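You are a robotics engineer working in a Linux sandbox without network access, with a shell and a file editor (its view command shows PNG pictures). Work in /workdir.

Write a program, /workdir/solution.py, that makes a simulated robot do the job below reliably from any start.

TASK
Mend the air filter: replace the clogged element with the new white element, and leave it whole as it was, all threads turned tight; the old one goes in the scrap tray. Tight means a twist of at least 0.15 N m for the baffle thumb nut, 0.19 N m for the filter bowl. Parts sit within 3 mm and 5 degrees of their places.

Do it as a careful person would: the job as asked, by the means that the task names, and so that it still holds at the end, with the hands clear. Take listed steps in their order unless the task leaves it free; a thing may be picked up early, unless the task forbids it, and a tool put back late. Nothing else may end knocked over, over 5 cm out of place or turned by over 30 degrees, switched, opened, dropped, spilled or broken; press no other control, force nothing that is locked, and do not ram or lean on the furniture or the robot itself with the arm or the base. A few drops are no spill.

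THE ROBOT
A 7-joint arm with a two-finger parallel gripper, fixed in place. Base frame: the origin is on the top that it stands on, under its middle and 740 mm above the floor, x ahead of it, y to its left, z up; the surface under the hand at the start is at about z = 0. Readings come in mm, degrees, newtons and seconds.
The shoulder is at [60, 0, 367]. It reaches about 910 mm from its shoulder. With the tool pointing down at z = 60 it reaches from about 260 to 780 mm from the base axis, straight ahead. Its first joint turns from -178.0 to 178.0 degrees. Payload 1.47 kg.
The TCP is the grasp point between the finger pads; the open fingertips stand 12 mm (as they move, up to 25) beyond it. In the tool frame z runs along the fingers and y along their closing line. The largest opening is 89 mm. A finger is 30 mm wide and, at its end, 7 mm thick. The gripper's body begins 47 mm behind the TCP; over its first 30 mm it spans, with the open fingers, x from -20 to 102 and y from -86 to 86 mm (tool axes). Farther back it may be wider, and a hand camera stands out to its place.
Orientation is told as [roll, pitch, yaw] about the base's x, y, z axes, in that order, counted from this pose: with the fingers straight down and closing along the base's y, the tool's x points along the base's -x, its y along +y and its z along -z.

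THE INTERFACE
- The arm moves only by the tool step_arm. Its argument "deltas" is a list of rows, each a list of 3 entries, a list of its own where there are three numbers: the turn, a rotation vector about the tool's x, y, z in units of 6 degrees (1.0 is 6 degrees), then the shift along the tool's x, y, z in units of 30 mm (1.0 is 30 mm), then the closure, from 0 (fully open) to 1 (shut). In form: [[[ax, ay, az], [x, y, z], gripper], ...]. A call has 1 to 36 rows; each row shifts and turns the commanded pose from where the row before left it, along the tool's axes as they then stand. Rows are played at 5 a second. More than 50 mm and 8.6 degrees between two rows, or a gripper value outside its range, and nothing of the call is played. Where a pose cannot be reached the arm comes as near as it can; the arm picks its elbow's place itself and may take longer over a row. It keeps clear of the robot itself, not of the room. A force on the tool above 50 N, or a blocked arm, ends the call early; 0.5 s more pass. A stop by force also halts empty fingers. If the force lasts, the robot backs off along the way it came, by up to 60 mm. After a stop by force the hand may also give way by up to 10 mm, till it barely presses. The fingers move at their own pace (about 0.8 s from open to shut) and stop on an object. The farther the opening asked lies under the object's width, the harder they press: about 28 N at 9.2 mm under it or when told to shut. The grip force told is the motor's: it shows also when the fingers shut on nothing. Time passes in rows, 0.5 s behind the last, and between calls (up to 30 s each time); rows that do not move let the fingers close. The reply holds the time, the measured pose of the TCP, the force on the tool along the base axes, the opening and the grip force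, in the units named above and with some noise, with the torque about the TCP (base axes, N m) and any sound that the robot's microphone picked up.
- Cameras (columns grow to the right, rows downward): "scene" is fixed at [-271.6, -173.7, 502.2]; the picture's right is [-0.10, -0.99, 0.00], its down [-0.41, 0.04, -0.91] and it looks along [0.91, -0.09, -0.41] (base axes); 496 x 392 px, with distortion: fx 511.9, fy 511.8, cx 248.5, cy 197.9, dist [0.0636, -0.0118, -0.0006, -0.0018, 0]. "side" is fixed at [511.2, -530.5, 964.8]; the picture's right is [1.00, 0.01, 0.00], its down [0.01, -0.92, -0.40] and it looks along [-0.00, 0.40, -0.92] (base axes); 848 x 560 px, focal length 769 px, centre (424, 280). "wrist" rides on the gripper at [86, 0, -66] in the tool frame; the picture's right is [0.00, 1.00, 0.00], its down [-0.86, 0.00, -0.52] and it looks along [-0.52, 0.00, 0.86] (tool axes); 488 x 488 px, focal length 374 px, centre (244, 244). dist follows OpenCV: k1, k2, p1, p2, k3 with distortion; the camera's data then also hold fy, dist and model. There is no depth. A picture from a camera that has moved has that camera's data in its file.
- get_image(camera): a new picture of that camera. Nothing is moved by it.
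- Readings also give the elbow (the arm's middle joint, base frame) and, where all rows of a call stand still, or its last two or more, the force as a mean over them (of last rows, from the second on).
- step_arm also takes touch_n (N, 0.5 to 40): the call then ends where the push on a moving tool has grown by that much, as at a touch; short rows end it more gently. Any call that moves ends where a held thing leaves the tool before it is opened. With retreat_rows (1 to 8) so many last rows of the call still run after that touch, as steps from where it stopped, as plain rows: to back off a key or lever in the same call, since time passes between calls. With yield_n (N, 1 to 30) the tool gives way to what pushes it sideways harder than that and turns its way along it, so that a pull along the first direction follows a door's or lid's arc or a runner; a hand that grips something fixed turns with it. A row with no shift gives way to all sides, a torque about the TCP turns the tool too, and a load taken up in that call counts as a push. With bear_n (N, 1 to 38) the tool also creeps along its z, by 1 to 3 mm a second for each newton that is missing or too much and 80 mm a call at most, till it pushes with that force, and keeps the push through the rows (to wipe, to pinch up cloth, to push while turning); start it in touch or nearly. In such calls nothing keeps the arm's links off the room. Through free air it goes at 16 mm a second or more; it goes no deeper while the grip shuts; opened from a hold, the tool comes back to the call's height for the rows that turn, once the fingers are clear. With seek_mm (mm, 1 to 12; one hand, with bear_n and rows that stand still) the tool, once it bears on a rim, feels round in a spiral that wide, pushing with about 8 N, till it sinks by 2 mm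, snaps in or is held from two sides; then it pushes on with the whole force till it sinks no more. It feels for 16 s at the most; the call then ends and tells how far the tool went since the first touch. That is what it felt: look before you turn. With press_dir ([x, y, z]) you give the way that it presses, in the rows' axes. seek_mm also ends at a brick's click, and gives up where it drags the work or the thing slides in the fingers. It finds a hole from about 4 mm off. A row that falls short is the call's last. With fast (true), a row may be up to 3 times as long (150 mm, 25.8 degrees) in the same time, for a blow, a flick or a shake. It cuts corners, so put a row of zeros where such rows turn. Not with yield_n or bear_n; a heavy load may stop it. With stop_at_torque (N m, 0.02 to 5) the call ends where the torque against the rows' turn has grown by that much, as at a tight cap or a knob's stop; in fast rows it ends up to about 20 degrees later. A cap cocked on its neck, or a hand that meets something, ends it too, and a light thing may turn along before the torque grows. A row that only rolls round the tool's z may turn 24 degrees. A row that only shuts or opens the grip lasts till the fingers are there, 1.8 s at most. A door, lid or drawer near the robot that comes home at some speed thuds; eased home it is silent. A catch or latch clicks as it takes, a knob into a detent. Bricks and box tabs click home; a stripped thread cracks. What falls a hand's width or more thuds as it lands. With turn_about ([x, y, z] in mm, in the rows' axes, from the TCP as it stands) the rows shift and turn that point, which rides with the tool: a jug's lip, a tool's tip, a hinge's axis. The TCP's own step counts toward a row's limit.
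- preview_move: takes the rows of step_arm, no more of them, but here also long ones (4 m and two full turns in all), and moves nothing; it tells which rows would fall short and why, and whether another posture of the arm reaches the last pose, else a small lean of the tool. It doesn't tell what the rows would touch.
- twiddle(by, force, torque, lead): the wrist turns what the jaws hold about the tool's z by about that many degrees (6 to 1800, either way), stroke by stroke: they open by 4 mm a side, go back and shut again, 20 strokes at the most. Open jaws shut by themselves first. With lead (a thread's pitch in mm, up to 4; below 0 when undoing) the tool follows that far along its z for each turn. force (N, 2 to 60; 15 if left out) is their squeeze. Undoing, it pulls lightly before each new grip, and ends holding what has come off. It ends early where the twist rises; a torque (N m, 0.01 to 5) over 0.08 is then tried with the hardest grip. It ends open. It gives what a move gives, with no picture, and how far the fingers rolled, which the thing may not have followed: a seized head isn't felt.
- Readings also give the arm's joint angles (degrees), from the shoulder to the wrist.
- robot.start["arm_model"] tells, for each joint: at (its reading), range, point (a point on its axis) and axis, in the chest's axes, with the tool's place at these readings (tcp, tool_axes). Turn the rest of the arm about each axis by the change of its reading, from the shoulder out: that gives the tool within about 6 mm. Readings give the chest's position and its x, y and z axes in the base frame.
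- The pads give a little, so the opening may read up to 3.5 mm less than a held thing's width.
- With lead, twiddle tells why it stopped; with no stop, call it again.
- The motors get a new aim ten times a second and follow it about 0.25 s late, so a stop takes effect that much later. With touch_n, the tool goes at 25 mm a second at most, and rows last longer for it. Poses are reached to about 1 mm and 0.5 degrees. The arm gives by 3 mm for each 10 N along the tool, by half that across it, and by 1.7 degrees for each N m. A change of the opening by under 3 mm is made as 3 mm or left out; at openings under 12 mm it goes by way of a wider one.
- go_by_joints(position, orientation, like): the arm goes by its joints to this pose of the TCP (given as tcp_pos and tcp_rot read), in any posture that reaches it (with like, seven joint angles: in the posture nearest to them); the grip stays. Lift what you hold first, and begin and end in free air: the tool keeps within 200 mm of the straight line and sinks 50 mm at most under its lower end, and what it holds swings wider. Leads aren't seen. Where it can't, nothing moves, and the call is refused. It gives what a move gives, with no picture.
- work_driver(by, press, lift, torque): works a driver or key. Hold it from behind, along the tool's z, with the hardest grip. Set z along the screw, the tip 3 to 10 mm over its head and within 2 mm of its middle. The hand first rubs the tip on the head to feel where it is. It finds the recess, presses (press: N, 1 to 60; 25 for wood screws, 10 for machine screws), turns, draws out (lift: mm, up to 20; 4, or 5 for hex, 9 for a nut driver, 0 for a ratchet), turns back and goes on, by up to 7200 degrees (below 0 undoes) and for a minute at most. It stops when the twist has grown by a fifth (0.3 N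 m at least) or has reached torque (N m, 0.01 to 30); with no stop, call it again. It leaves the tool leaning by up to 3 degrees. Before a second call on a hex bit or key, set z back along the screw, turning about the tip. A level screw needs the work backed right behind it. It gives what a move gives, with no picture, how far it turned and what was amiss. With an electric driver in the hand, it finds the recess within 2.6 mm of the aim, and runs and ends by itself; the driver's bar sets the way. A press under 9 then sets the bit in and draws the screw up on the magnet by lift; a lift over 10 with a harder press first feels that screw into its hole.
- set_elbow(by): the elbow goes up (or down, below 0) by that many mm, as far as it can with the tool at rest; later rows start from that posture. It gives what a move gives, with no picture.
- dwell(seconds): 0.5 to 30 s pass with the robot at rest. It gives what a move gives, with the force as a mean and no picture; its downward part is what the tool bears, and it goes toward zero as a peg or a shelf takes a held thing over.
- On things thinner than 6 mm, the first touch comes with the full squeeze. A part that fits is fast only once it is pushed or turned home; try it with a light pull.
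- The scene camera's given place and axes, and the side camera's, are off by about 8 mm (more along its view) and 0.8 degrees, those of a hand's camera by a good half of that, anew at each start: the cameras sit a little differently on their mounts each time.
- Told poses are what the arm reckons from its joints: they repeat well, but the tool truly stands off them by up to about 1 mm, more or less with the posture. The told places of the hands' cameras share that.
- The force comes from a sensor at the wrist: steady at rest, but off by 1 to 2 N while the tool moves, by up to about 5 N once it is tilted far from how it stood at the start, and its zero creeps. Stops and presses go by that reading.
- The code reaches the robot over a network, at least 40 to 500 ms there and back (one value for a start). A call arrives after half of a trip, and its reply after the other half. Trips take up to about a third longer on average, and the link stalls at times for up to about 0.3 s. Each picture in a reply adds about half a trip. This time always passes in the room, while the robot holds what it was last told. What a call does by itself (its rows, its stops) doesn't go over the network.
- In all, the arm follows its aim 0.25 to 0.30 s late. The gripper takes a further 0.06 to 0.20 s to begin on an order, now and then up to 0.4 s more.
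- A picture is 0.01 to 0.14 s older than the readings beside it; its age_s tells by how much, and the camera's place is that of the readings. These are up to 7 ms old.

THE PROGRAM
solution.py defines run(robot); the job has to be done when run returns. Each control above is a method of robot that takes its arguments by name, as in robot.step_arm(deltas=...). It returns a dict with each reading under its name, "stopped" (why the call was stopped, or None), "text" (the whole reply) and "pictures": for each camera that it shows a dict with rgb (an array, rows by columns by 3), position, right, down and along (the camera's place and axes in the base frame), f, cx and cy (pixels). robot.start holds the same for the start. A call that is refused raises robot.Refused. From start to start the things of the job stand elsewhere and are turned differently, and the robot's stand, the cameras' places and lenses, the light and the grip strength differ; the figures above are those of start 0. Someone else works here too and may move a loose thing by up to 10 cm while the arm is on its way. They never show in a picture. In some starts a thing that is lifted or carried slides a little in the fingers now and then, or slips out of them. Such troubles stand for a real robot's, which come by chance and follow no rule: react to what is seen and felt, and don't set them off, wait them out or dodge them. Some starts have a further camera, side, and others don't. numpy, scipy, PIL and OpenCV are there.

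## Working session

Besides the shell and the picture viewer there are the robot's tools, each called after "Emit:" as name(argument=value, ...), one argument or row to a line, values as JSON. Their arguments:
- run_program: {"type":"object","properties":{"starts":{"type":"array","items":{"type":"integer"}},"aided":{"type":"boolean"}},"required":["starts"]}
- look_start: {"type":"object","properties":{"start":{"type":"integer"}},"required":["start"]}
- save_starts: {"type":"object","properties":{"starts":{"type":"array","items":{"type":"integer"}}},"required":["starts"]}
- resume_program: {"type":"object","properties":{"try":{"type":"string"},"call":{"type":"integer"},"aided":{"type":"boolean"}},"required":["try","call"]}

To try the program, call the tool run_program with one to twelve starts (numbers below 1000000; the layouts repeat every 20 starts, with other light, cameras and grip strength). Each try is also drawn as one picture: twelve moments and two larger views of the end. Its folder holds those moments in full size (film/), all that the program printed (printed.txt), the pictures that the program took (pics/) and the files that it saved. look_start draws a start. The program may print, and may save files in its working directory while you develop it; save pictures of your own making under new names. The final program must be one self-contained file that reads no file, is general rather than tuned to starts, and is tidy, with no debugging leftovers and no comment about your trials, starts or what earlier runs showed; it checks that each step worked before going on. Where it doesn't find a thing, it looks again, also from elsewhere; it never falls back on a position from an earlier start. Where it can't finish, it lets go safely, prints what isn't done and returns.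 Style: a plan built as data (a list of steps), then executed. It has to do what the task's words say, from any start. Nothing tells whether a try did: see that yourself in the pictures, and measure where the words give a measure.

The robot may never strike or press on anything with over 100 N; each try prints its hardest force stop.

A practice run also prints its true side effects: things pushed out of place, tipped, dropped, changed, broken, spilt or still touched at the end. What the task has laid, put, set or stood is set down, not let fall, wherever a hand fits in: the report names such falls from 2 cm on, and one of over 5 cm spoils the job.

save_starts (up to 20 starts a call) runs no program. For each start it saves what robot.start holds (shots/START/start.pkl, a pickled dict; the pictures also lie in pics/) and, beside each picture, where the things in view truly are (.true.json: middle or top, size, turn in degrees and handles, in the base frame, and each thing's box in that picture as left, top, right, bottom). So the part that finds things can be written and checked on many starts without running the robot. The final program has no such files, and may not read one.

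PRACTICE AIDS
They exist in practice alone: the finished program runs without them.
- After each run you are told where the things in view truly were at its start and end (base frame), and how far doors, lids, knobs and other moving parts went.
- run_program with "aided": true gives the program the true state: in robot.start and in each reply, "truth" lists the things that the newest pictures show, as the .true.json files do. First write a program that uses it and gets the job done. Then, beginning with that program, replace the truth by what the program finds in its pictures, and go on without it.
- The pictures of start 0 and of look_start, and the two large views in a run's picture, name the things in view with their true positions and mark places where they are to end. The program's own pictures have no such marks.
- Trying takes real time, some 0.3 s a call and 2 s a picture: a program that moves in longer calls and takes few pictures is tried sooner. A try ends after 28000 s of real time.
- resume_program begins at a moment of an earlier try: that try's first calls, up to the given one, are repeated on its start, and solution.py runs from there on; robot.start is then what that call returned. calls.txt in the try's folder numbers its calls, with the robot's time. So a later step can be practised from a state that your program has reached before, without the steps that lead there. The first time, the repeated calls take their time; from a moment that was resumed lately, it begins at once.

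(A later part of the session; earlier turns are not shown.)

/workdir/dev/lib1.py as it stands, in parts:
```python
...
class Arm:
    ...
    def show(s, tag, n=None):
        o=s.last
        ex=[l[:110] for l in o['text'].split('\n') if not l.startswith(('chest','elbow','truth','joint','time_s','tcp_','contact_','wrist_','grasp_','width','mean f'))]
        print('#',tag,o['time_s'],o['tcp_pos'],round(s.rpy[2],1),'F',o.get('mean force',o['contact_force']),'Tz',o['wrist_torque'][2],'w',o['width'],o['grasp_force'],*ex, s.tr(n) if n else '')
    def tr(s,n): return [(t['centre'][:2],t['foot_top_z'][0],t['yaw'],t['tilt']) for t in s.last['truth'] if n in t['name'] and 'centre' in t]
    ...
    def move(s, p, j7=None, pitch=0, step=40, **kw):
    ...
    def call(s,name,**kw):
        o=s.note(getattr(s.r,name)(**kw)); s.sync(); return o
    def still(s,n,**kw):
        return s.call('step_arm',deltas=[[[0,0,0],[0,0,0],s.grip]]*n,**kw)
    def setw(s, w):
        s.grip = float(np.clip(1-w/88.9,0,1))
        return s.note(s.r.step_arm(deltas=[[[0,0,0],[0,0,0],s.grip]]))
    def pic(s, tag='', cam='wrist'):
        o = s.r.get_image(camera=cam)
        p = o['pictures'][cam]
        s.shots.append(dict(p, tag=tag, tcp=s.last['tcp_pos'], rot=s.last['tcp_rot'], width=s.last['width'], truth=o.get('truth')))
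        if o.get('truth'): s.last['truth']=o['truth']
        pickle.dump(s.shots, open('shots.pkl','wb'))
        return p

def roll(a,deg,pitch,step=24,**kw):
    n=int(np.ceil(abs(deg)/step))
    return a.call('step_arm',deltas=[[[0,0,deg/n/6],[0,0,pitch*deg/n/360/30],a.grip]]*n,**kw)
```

Emit:
resume_program(
  try="007_start0",
  call=128,
  aided=true,
)

```text
start 0: the program ran to its end; ended at 556 s after 50 calls; force stops 0; side effects: none; picture: runs/008_start0/film.png
truly, at the start (base frame, mm): white element middle [618.0, -147.0, 18.0], turned 108.0 degrees; baffle thumb nut middle [495.0, -226.0, 99.0], turned -45.0 degrees; filter bowl middle [495.0, -226.0, 95.0], turned -45.0 degrees; clogged element middle [495.0, -226.0, 72.0], turned -45.0 degrees; scrap tray top [385.0, -60.0, 4.0], turned 135.0 degrees; scrap tray middle [385.0, -60.0, 15.0], turned -45.0 degrees; fuse cover middle [286.0, 53.0, 16.0], turned 39.0 degrees; leaflet middle [780.0, -92.0, 133.0], turned -44.0 degrees
truly, at the end (base frame, mm): white element middle [496.0, -226.0, 72.0], turned 96.0 degrees; baffle thumb nut middle [495.0, -226.0, 99.0], turned 74.0 degrees; filter bowl middle [420.0, -300.0, 49.0], turned -147.0 degrees; clogged element middle [385.0, -59.0, 22.0], turned 17.0 degrees; scrap tray top [385.0, -60.0, 4.0], turned 135.0 degrees; scrap tray middle [385.0, -60.0, 15.0], turned -45.0 degrees; leaflet middle [780.0, -92.0, 133.0], turned -44.0 degrees; fuse cover middle [286.0, 53.0, 16.0], turned 39.0 degrees; orange terminal block middle [188.0, 68.0, 17.0], turned -45.0 degrees; green terminal block middle [220.0, 100.0, 17.0], turned -45.0 degrees; grey terminal block middle [253.0, 133.0, 17.0], turned -45.0 degrees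; parts holder middle [244.0, 124.0, 7.0], turned -45.0 degrees
# start 452.2 [495.0, -226.0, 119.2] 282.3 F [0.08, 0.25, 1.22] Tz -0.03 w 24.8 28.2 [([495.0, -226.0], 91.0, 111.0, 0)]
# r 454.0 [495.1, -226.5, 119.0] 162.4 F [2.5, -1.4, 1.8] Tz 0.02 w 24.8 27.8 [([495.0, -226.0], 91.0, -9.0, 0)]
[(152, -0.01, -19.0, 24.8), (142, -0.02, -28.0, 24.8), (132, -0.01, -38.0, 24.4), (122, 0.01, -46.0, 24.4), (112, 0.01, -56.0, 24.4), (103, 0.02, -66.0, 24.4), (92, 0.01, -76.0, 24.4), (82, 0.0, -86.0, 24.4), (72, 0.0, -96.0, 24.4), (62, 0.01, -106.0, 24.4), (52, 0.02, -116.0, 24.4), (42, 0.02, -126.0, 24.4), (32, 0.0, -136.0, 24.4), (22, 0.02, -145.0, 24.4)]
# r 471.3 [494.7, -226.2, 118.6] 22.5 F [1.1, -3.1, 1.2] Tz 0.02 w 24.4 28.0 [([495.0, -226.0], 90.0, -145.0, 0)]
[(273, 0.02, -152.0, 24.8), (263, 0.02, -162.0, 24.8), (253, 0.02, -172.0, 24.8), (243, 0.01, 178.0, 24.8), (233, 0.0, 168.0, 24.8), (222, 0.01, 157.0, 24.8), (213, -0.01, 148.0, 24.8), (203, 0.02, 138.0, 24.8), (192, 0.02, 127.0, 24.8), (182, 0.02, 117.0, 24.8), (172, 0.01, 107.0, 24.8), (163, 0.03, 97.0, 24.8), (153, 0.18, 88.0, 24.8), (143, 0.16, 86.0, 24.8), (133, 0.19, 85.0, 24.4), (123, 0.28, 80.0, 24.4), (113, 0.26, 76.0, 24.8), (103, 0.15, 76.0, 24.8), (93, 0.21, 76.0, 24.4), (83, 0.29, 76.0, 24.8), (73, 0.13, 76.0, 24.8), (63, 0.18, 76.0, 24.4), (53, 0.27, 76.0, 24.8), (43, 0.14, 76.0, 24.8), (33, 0.16, 76.0, 24.4), (23, 0.26, 76.0, 24.8)]
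# r 508.5 [496.0, -226.1, 118.5] 23.2 F [2.9, -2.3, 0.1] Tz 0.26 w 24.8 27.7 [([495.0, -226.0], 90.0, 76.0, 0)]
# tw 0.2 525.3 [495.4, -226.2, 118.1] 210.7 F [0.07, -0.07, 0.03] Tz -0.01 w 37.6 0.1 fingers rolled: 1.0 strokes: 2 stopped: the twist at the wrist rose to the torque asked for [([495.0, -226.0], 90.0, 76.0, 0)]
# tw 0.3 537.3 [496.0, -226.1, 118.2] 208.3 F [-0.35, -0.22, -0.08] Tz 0.0 w 36.4 0.0 fingers rolled: 1.0 strokes: 2 stopped: the twist at the wrist rose to the torque asked for [([495.0, -226.0], 90.0, 75.0, 0)]
# tw 0.45 546.7 [495.8, -228.3, 118.2] 88.0 F [-0.36, -0.18, 0.27] Tz -0.01 w 37.6 0.0 fingers rolled: 120.0 strokes: 2 [([495.0, -226.0], 90.0, 75.0, 0)]
# tw 0.7 556.1 [493.5, -226.7, 118.5] -31.9 F [0.13, 0.13, -0.08] Tz 0.0 w 36.4 0.1 fingers rolled: 120.0 strokes: 2 [([495.0, -226.0], 90.0, 74.0, 0)]
```

```bash
cd /workdir; cat dev/lib1.py > solution.py; cat >> solution.py <<'EOF'
def run(robot):
    a = Arm(robot)
    F = np.array([495.,-226]);  PB=np.array([420,-300])
    roll(a,260,1); a.setw(36); roll(a,-260,0); a.setw(0)
    roll(a,260,1,stop_at_torque=0.1); a.show('r','nut')
    roll(a,60,0,step=2,stop_at_torque=0.1); a.show('r','nut')
    a.call('dwell',seconds=0.5); a.show('dw','nut'); print(a.last['text'][:400])
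    a.setw(45); a.move([*F,170]); a.pic('nut on'); a.setw(80)
    a.move([*PB,170],0); a.move([*PB,60],step=20); a.setw(0); a.show('grip','bowl')
    a.move([*PB,190],step=20); a.move([*F,190],-130,step=20); a.pic('over')
    a.move([*F,130],step=5,touch_n=4); a.show('down','bowl')
    a.move([*F,105],step=1.5,touch_n=4); a.show('down','bowl')
    a.still(5,bear_n=6); a.show('bear','bowl')
    for i in range(6):
        roll(a,260,3,stop_at_torque=0.12,bear_n=4); a.show('roll','bowl')
        if a.last['stopped']: break
        a.setw(64); roll(a,-260,0); a.setw(0)
    a.setw(64); a.move(a.cp,-130); a.setw(0)
    out=[]
    for i in range(20):
        roll(a,5,0,step=2.5); out.append((round(a.rpy[2]),a.last['wrist_torque'][2],a.tr('bowl')[0][2]))
        if 'sound' in a.last['text']: a.show('snd')
    print(out); a.show('r','bowl')
    a.setw(80); a.move([*F,175]); a.pic('done')
EOF
```

```text
(no output)
```

Emit:
resume_program(
  try="007_start0",
  call=128,
  aided=true,
)

```text
start 0: the program ran to its end; ended at 557 s after 55 calls; force stops 0; side effects: none; picture: runs/009_start0/film.png
truly, at the start (base frame, mm): white element middle [618.0, -147.0, 18.0], turned 108.0 degrees; baffle thumb nut middle [495.0, -226.0, 99.0], turned -45.0 degrees; filter bowl middle [495.0, -226.0, 95.0], turned -45.0 degrees; clogged element middle [495.0, -226.0, 72.0], turned -45.0 degrees; scrap tray top [385.0, -60.0, 4.0], turned 135.0 degrees; scrap tray middle [385.0, -60.0, 15.0], turned -45.0 degrees; fuse cover middle [286.0, 53.0, 16.0], turned 39.0 degrees; leaflet middle [780.0, -92.0, 133.0], turned -44.0 degrees
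truly, at the end (base frame, mm): white element middle [496.0, -226.0, 72.0], turned 96.0 degrees; baffle thumb nut middle [495.0, -226.0, 99.0], turned 98.0 degrees; filter bowl middle [495.0, -226.0, 95.0], turned -5.0 degrees; clogged element middle [385.0, -59.0, 22.0], turned 17.0 degrees; scrap tray top [385.0, -60.0, 4.0], turned 135.0 degrees; scrap tray middle [385.0, -60.0, 15.0], turned -45.0 degrees; leaflet middle [780.0, -92.0, 133.0], turned -44.0 degrees; fuse cover middle [286.0, 53.0, 16.0], turned 39.0 degrees
# r 465.2 [494.5, -226.9, 118.3] 57.5 F [0.0, -0.9, 0.9] Tz -0.1 w 24.4 27.7 stopped in row 11: the torque grew by the amount asked; the commanded pose is now the measured one [([495.0, -226.0], 90.0, 98.0, 0)]
# r 466.4 [494.6, -226.8, 118.3] 56.0 F [-0.8, 0.6, 2.3] Tz -0.09 w 24.4 27.8 stopped in row 3: the torque grew by the amount asked; the commanded pose is now the measured one [([495.0, -226.0], 90.0, 97.0, 0)]
# dw 467.7 [494.6, -226.8, 118.3] 56.1 F [0.18, -0.53, 0.34] Tz 0.01 w 24.4 27.6 [([495.0, -226.0], 90.0, 97.0, 0)]
time_s: 467.7
tcp_pos: [494.6, -226.8, 118.3]
tcp_rot: [0.1, 0.1, 56.1]
contact_force: [-0.2, -0.3, 1.1]
mean force: [0.18, -0.53, 0.34]
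wrist_torque: [0.05, 0.09, 0.01]
width: 24.4
grasp_force: 27.6
joint angles: [0.6, 27.1, -27.9, 123.2, 21.9, 34.6, 80.9]
elbow: [234.9, -22.9, 607.0]
chest position: [0.0, 0.1, 367.0]
chest axes: [[1.0, 0.0, 0.0], [0.0, 1.0, 0.0], [0.0, 0.0, 1.0]]
# grip 479.5 [420.1, -299.9, 60.0] 140.2 F [0.0, -0.07, 0.13] Tz 0.0 w 49.7 27.4 [([420.0, -300.0], 0.0, -147.0, 0)]
# down 489.6 [495.2, -226.5, 130.6] 282.3 F [0.1, -0.3, -0.6] Tz 0.01 w 49.7 27.9 [([495.0, -226.0], 70.0, -5.0, 0)]
# down 493.1 [494.9, -226.4, 112.6] 282.3 F [0.0, 0.0, 0.2] Tz 0.01 w 49.7 27.5 stopped in row 14: the force on the tool changed by as much as was asked; the commanded pose now lies on the r [([495.0, -226.0], 52.0, -4.0, 0)]
# bear 494.9 [494.9, -226.4, 112.6] 282.3 F [-2.39, 1.23, 5.17] Tz 0.01 w 49.7 27.6 [([495.0, -226.0], 52.0, -4.0, 0)]
# roll 498.4 [494.7, -226.5, 110.4] 22.1 F [-1.1, 0.3, 2.8] Tz 0.03 w 49.7 27.8 [([495.0, -226.0], 50.0, 95.0, 0)]
# roll 509.1 [495.0, -226.5, 107.2] 22.2 F [-1.0, 0.7, 2.5] Tz 0.04 w 49.7 27.4 [([495.0, -226.0], 48.0, -165.0, 0)]
# roll 518.3 [495.1, -226.3, 104.2] 95.5 F [-0.1, 0.7, 0.4] Tz -0.21 w 49.7 26.2 stopped in row 10: the torque grew by the amount asked; the commanded pose is now the measured one [([495.0, -226.0], 46.0, 12.0, 0)]
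[(278, 0.23, 7.0), (274, 0.3, 2.0), (269, 0.33, -3.0), (264, 0.43, -5.0), (258, 0.25, -5.0), (254, 0.43, -5.0), (249, 0.62, -5.0), (244, 0.47, -5.0), (239, 0.32, -5.0), (233, 0.18, -5.0), (229, 0.65, -5.0), (224, 0.49, -5.0), (219, 0.42, -5.0), (213, 0.22, -5.0), (209, 0.43, -5.0), (204, 0.57, -5.0), (199, 0.48, -5.0), (194, 0.35, -5.0), (188, 0.17, -5.0), (184, 0.79, -5.0)]
# r 553.8 [496.0, -226.2, 104.5] 184.3 F [1.6, -2.5, -0.1] Tz 0.79 w 49.1 25.4 [([495.0, -226.0], 46.0, -5.0, 0)]
```

```bash
cd /workdir
cat > dev/meas.py <<'EOF'
import pickle,numpy as np,cv2
sh=pickle.load(open('/workdir/runs/002_start0/shots.pkl','rb'))
s6=pickle.load(open('/workdir/runs/006_start0/shots.pkl','rb'))
s4=pickle.load(open('/workdir/runs/004_start0/shots.pkl','rb'))
def crop(p,x0,y0,n,k):
    im=cv2.resize(p['rgb'][y0:y0+n,x0:x0+n,::-1],(900,900),interpolation=cv2.INTER_CUBIC)
    im=(255*(im/255.)**k).astype(np.uint8)
    for v in range(0,488,20):
        if x0<=v<x0+n: cv2.putText(im,str(v),(int((v-x0+.5)*900/n),12),0,.4,(0,255,255)); cv2.line(im,(int((v-x0+.5)*900/n),0),(int((v-x0+.5)*900/n),22),(0,255,255))
        if y0<=v<y0+n: cv2.putText(im,str(v),(0,int((v-y0+.5)*900/n)),0,.4,(0,255,255)); cv2.line(im,(0,int((v-y0+.5)*900/n)),(35,int((v-y0+.5)*900/n)),(0,255,255))
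    return im
cv2.imwrite('/workdir/pics/m.png',np.hstack([crop(sh[3],120,228,260,.6),crop(s6[1],170,240,160,.45)]))
EOF
python3 dev/meas.py
```

```text
(no output)
```

View /workdir/pics/m.png

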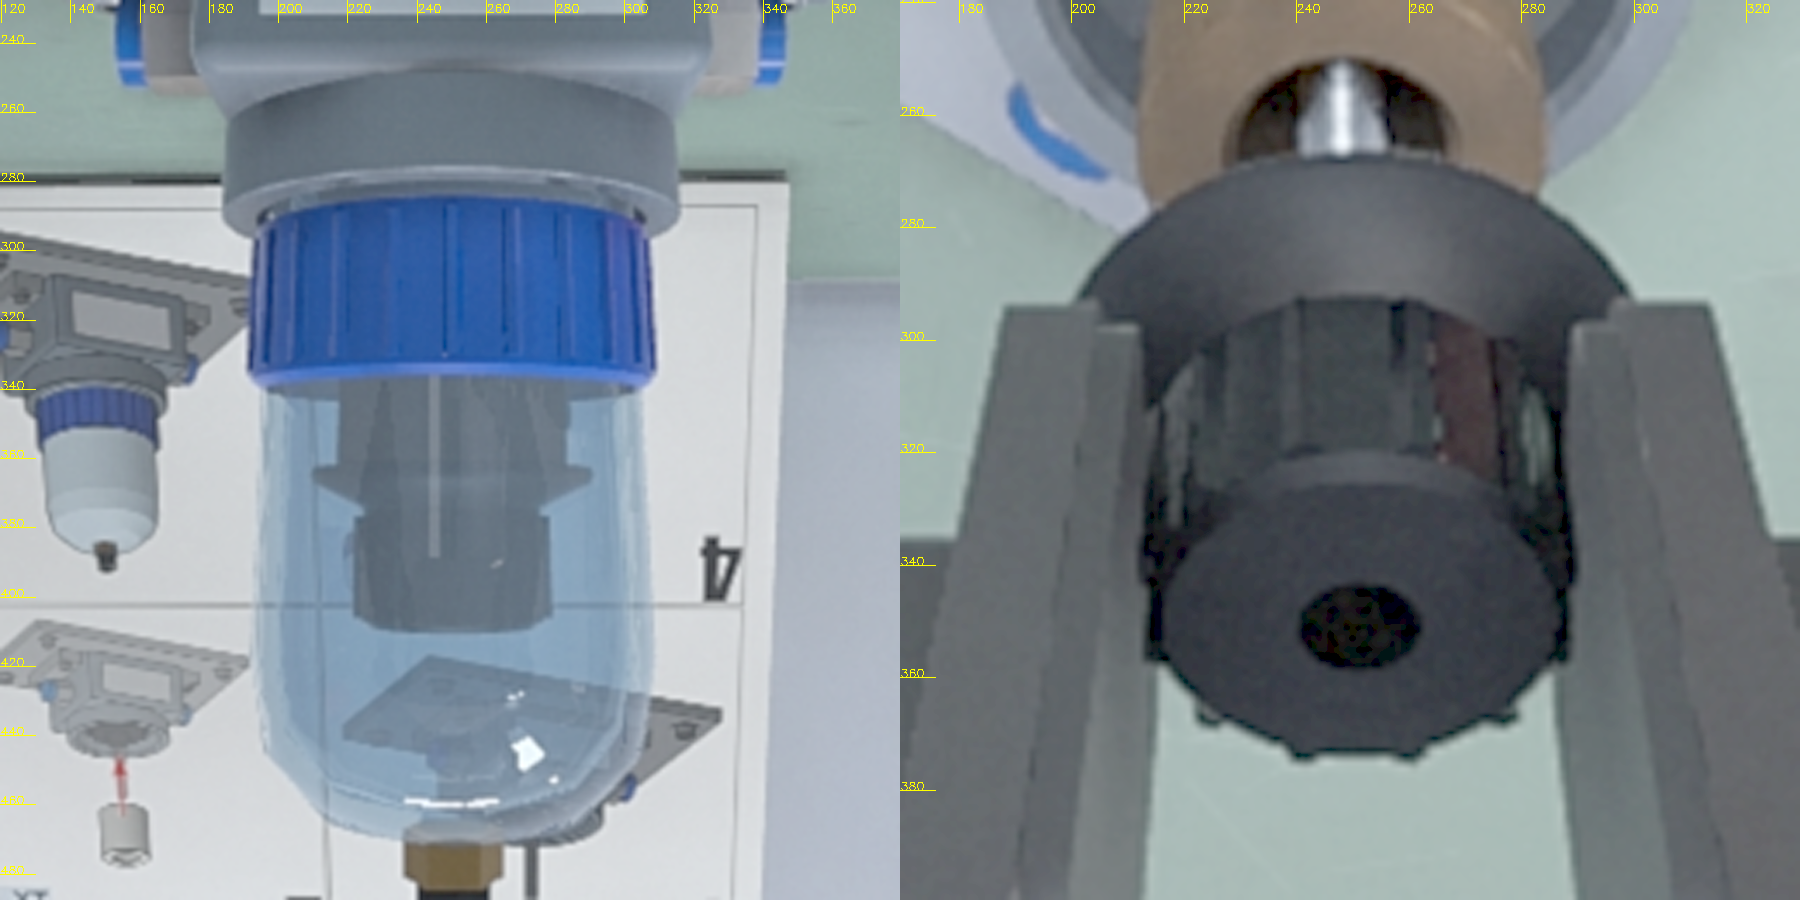

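```bash
cd /workdir; cat > dev/core0.py <<'EOF'
import numpy as np, cv2
from scipy.optimize import least_squares
from scipy.spatial.transform import Rotation
def lathe(*profile, n=48):
    a = np.linspace(0, 2*np.pi, n, endpoint=False)
    return np.vstack([np.c_[r*np.cos(a), r*np.sin(a), np.full(n, z)] for r, z in profile])
def box(xs, ys, zs):
    return np.array([[x, y, z] for x in xs for y in ys for z in zs], float)
def channel(rgb,name):
    r,g,b=np.moveaxis(rgb.astype(np.float32),2,0)
    if name[0]=='-': return -channel(rgb,name[1:])
    return {'blue':lambda:b-(r+g)/2,'green':lambda:3*(g-(r+b)/2),'light':lambda:(r+g+b)/3,'red':lambda:r-(g+b)/2,'brown':lambda:2*(r-b)}[name]()
class View:
    def __init__(s,p):
        s.p=p; s.rgb=p['rgb']; s.A=np.array([p['right'],p['down'],p['along']]).T; s.o=np.array(p['position'],float); s.ch={}
    def get(s,n):
        if n not in s.ch: s.ch[n]=cv2.GaussianBlur(channel(s.rgb,n),(0,0),0.7)
        return s.ch[n]
    def project(s,X,m):
        q=((X-s.o)@s.A-m[:3])@Rotation.from_rotvec(m[3:6],degrees=True).as_matrix()
        xy=q[:,:2]/q[:,2:]
        if len(m)>6: xy=xy*(1+m[6]/100+m[7]/100*(xy**2).sum(1,keepdims=True))
        return xy*s.p['f']+[s.p['cx']-.5,s.p['cy']-.5]
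def edges(v,X,m,ch,reach,thr=8):
    uv=v.project(X,m)
    h=cv2.convexHull(uv.astype(np.float32),returnPoints=False)[:,0]
    i,j=h,np.roll(h,-1); d=uv[j]-uv[i]; L=np.linalg.norm(d,axis=1); c=np.r_[0,np.cumsum(L)]
    s=np.arange(0,c[-1],max(2,c[-1]/150)); k=np.searchsorted(c,s,'right')-1; t=((s-c[k])/L[k])[:,None]
    p=uv[i[k]]+t*d[k]; n=np.c_[d[k,1],-d[k,0]]/L[k,None]
    n*=np.sign(((p-uv[h].mean(0))*n).sum(1))[:,None]
    o=np.arange(-reach-1,reach+1.01,.5)
    q=(p[:,None]+o[None,:,None]*n[:,None]).astype(np.float32)
    prof=cv2.remap(v.get(ch),q[...,0],q[...,1],cv2.INTER_LINEAR,borderMode=cv2.BORDER_REPLICATE)
    g=prof[:,:-4]-prof[:,4:]; b=g.argmax(1); r=np.arange(len(b)); bb=np.clip(b,1,g.shape[1]-2)
    y0,y1,y2=g[r,bb-1],g[r,bb],g[r,bb+1]
    off=o[2:-2][bb]+.25*(y0-y2)/np.minimum(y0-2*y1+y2,-1e-6)
    ok=(b==bb)&(y1>thr)&(p>3).all(1)&(p<484).all(1)
    return dict(i=i[k][ok],j=j[k][ok],t=t[ok],n=n[ok],e=(p+off[:,None]*n)[ok],p=p,share=ok.mean())
def resid(v,X,m,E):
    uv=v.project(X,m); return ((uv[E['i']]*(1-E['t'])+uv[E['j']]*E['t']-E['e'])*E['n']).sum(1)
EOF
cat > dev/meas.py <<'EOF'
import pickle,sys; sys.path.insert(0,'/workdir/dev')
from core0 import *
L=lambda r:[View(p) for p in pickle.load(open(f'/workdir/runs/{r}_start0/shots.pkl','rb'))]
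s2,s5,s6=L('002'),L('005'),L('006')
P=dict(tx=0,ty=0,tz=0,rx=0,ry=0,rz=0,df=0,k1=0,fx=495,fy=-226,yaw=-45,pl=60,pw=42,ph=8,cr=27,c0=58,c1=76,gr=25,nr=4,n1=144,wx=618,wy=-147,br=8,nx=560,ny=-340,fr=18.5,f1=1.5,kr=12.4,k2=19,
 lx=712,ly=-161,lyaw=-44,lw=210,lean=30,tx2=385,ty2=-60,tl=55,tw=45)
def Rz(a): return Rotation.from_euler('z',a,degrees=True).as_matrix()
def feats(P):
    F=np.array([P['fx'],P['fy'],0]); W=np.array([P['wx'],P['wy'],0]); N=np.array([P['nx'],P['ny'],0])
    plate=box((-P['pl'],P['pl']),(-P['pw'],P['pw']),(0,P['ph']))@Rz(P['yaw']).T+F
    out=[]
    for v in s2[:4]+s5[:6]:
        out+=[(v,plate,'-green'),(v,lathe((P['cr'],P['c0']),(P['cr'],P['c1']))+F,'blue'),(v,lathe((P['gr'],P['c1']),(P['gr'],118))+F,'-blue')]
        if v is not s2[3]: out+=[(v,lathe((P['nr'],136),(P['nr'],P['n1']))+F,'-light')]
    for v in [s6[i] for i in (0,3,4,8,9,10)]: out+=[(v,plate,'-green')]
    for v in s2[:3]+[s2[4],s2[8]]+s5[:4]+[s6[0],s6[11]]:
        out+=[(v,lathe((15,0),(15,36))+W,'-green'),(v,lathe((P['br'],36))+W,'-light')]
    out+=[(s6[2],lathe((P['fr'],0),(P['fr'],1.5))+N,'-light'),(s6[2],lathe((P['kr'],5),(P['kr'],P['k2']))+N,'-light')]
    return out
keys=[k for k in P if k not in('lx','ly','lyaw','lw','lean','tx2','ty2','tl','tw','f1','gr')+tuple(sys.argv[1:])]
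mm=lambda P:np.array([P[k] for k in('tx','ty','tz','rx','ry','rz','df','k1')],float)
for reach in (12,8,5,3,2,2):
    Es=[edges(v,X,mm(P),c,reach,15) for v,X,c in feats(P)]
    def f(x):
        Q=dict(P,**dict(zip(keys,x))); return np.concatenate([resid(v,X,mm(Q),E) for (v,X,c),E in zip(feats(Q),Es)])
    r=least_squares(f,[P[k] for k in keys],loss='cauchy',f_scale=reach/4); P.update(zip(keys,r.x)); print(reach,np.median(abs(r.fun)))
print({k:round(float(v),2) for k,v in P.items()})
pickle.dump(P,open('/workdir/dev/P.pkl','wb'))
ims={}
for (v,X,c),E in zip(feats(P),Es):
    im=ims.setdefault(id(v),cv2.resize(v.rgb[:,:,::-1],None,fx=2,fy=2))
    for p in E['p']: cv2.circle(im,tuple(np.round(p*2+.5).astype(int)),1,(0,255,255),-1)
cv2.imwrite('/workdir/pics/m.png',np.hstack([ims[id(v)][:,200:800] for v in (s2[2],s2[3],s5[1])]))
EOF
python3 dev/meas.py | tail -2;  python3 dev/meas.py df k1 | tail -2
```

```text
2 0.29953187781921126
{'tx': -1.42, 'ty': 1.01, 'tz': -0.6, 'rx': 0.35, 'ry': -0.33, 'rz': 0.3, 'df': 0.26, 'k1': 1.18, 'fx': 495.24, 'fy': -226.48, 'yaw': -45.09, 'pl': 69.95, 'pw': 44.83, 'ph': 8.01, 'cr': 26.94, 'c0': 60.55, 'c1': 81.07, 'gr': 25.0, 'nr': 4.33, 'n1': 145.25, 'wx': 618.14, 'wy': -147.29, 'br': 7.59, 'nx': 560.14, 'ny': -340.48, 'fr': 18.29, 'f1': 1.5, 'kr': 18.44, 'k2': 6.65, 'lx': 712.0, 'ly': -161.0, 'lyaw': -44.0, 'lw': 210.0, 'lean': 30.0, 'tx2': 385.0, 'ty2': -60.0, 'tl': 55.0, 'tw': 45.0}
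2 0.3068096600578891
{'tx': -1.42, 'ty': 0.59, 'tz': 0.29, 'rx': 0.26, 'ry': -0.34, 'rz': 0.3, 'df': 0.0, 'k1': 0.0, 'fx': 495.25, 'fy': -226.48, 'yaw': -45.09, 'pl': 70.08, 'pw': 44.9, 'ph': 7.8, 'cr': 26.9, 'c0': 60.34, 'c1': 80.87, 'gr': 25.0, 'nr': 4.34, 'n1': 144.82, 'wx': 618.47, 'wy': -147.11, 'br': 7.62, 'nx': 560.21, 'ny': -340.52, 'fr': 18.25, 'f1': 1.5, 'kr': 17.57, 'k2': 7.97, 'lx': 712.0, 'ly': -161.0, 'lyaw': -44.0, 'lw': 210.0, 'lean': 30.0, 'tx2': 385.0, 'ty2': -60.0, 'tl': 55.0, 'tw': 45.0}
```

View /workdir/pics/m.png

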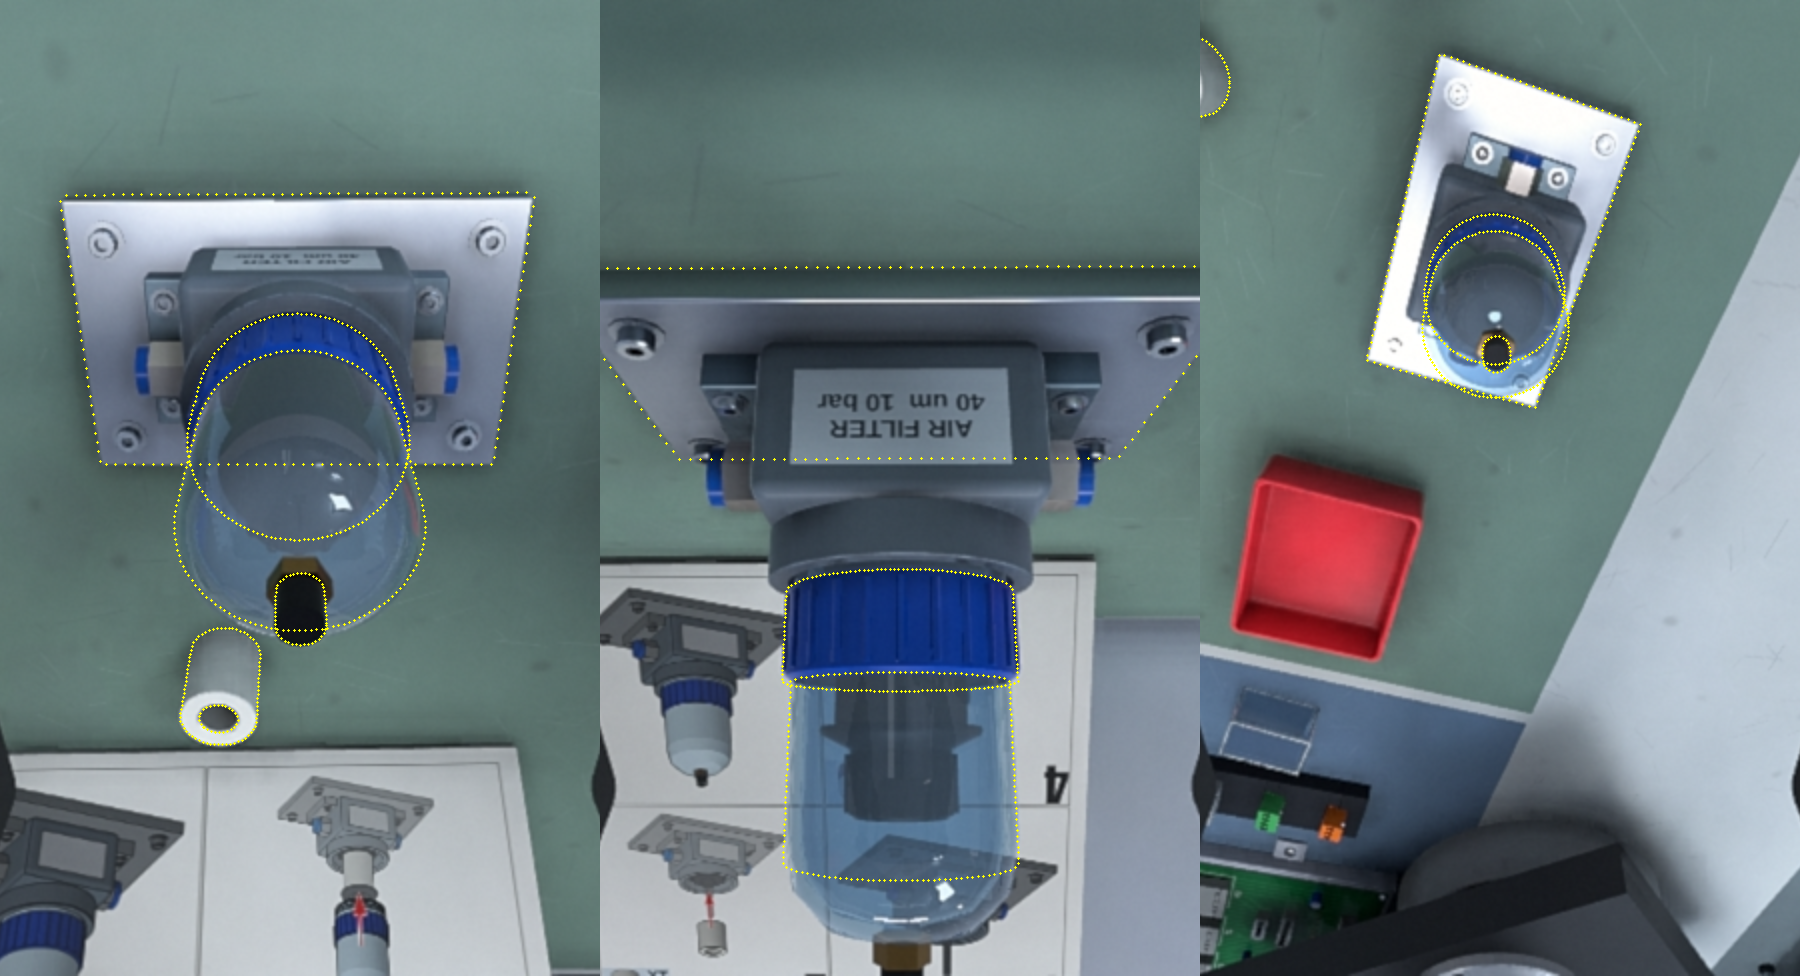

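```bash
cd /workdir; cat > dev/meas2.py <<'EOF'
import pickle,sys,json; sys.path.insert(0,'/workdir/dev')
from core0 import *
def Rz(a): return Rotation.from_euler('z',a,degrees=True).as_matrix()
ims=[];rect=[]
for s,cam in ((7,'wrist'),(18,'wrist'),(14,'scene')):
    d=pickle.load(open(f'/workdir/shots/{s}/start.pkl','rb')); v=View(d['pictures'][cam])
    t=[t for t in json.load(open(f'/workdir/shots/{s if s!=14 else 13}/pics/000_wrist.true.json'))['things'] if t['name']=='leaflet'][0]
    if s==14: d=pickle.load(open(f'/workdir/shots/13/start.pkl','rb')); v=View(d['pictures'][cam])
    R=Rz(t['yaw']); c=np.r_[t['centre'][:2],0]
    lean=np.radians(35); H=320
    face=lambda a,b:np.c_[a,-96.5+b*np.sin(lean),2+b*np.cos(lean)]@R.T+c
    im=v.rgb[:,:,::-1].copy()
    cv2.polylines(im,[v.project(face(np.array([-210,210,210,-210]),np.array([0,0,H,H])),np.zeros(6)).round().astype(np.int32)],True,(0,255,255))
    ims.append(cv2.copyMakeBorder(im,0,488-im.shape[0],0,0,0)[:,:488])
    a,b=np.meshgrid(np.arange(-244,244.),np.arange(360,-40,-1.))
    uv=v.project(face(a.ravel(),b.ravel()),np.zeros(6)).reshape(*a.shape,2).astype(np.float32)
    rect.append(cv2.remap(v.rgb[:,:,::-1],uv[...,0],uv[...,1],1))
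d=pickle.load(open(f'/workdir/shots/14/start.pkl','rb'));v=View(d['pictures']['scene'])
im=cv2.resize(v.rgb[:,:,::-1],None,fx=3,fy=3)
for X in [box((68,104),(-16,16),(-47,-85)),box((-62,0),(-18,18),(-105,-160)),box((-20,20),(-50,50),(-47,-60)),box((-15,15),(44,56),(12,-30)),box((-12,12),(44,86),(-40,-80))]:
    cv2.polylines(im,[cv2.convexHull((3*v.project(X*[-1,1,-1]+d['tcp_pos'],np.zeros(6))).round().astype(np.int32))],True,(0,255,255))
rect[2]=im[:400,700:1188]
cv2.imwrite('/workdir/pics/m.png',np.vstack([np.hstack(ims),np.hstack(rect)]))
# pedestal corners from side views
for s,pts in ((0,[(166,36),(135,246),(131,263),(77,163)]),):
    v=View(pickle.load(open(f'/workdir/shots/{s}/start.pkl','rb'))['pictures']['side'])
    for u in pts:
        r=v.A@np.array([(u[0]-424)/769,(u[1]-280)/769,1]); print(u,[(v.o+r*(z-v.o[2])/r[2]).round() for z in (70,100)])
EOF
python3 dev/meas2.py
```

```text
(166, 36) [array([122., 253.,  70.]), array([135., 227., 100.])]
(135, 246) [array([132., -93.,  70.]), array([ 145., -107.,  100.])]
(131, 263) [array([ 131., -117.,   70.]), array([ 144., -131.,  100.])]
(77, 163) [array([33., 32., 70.]), array([ 49.,  13., 100.])]
```

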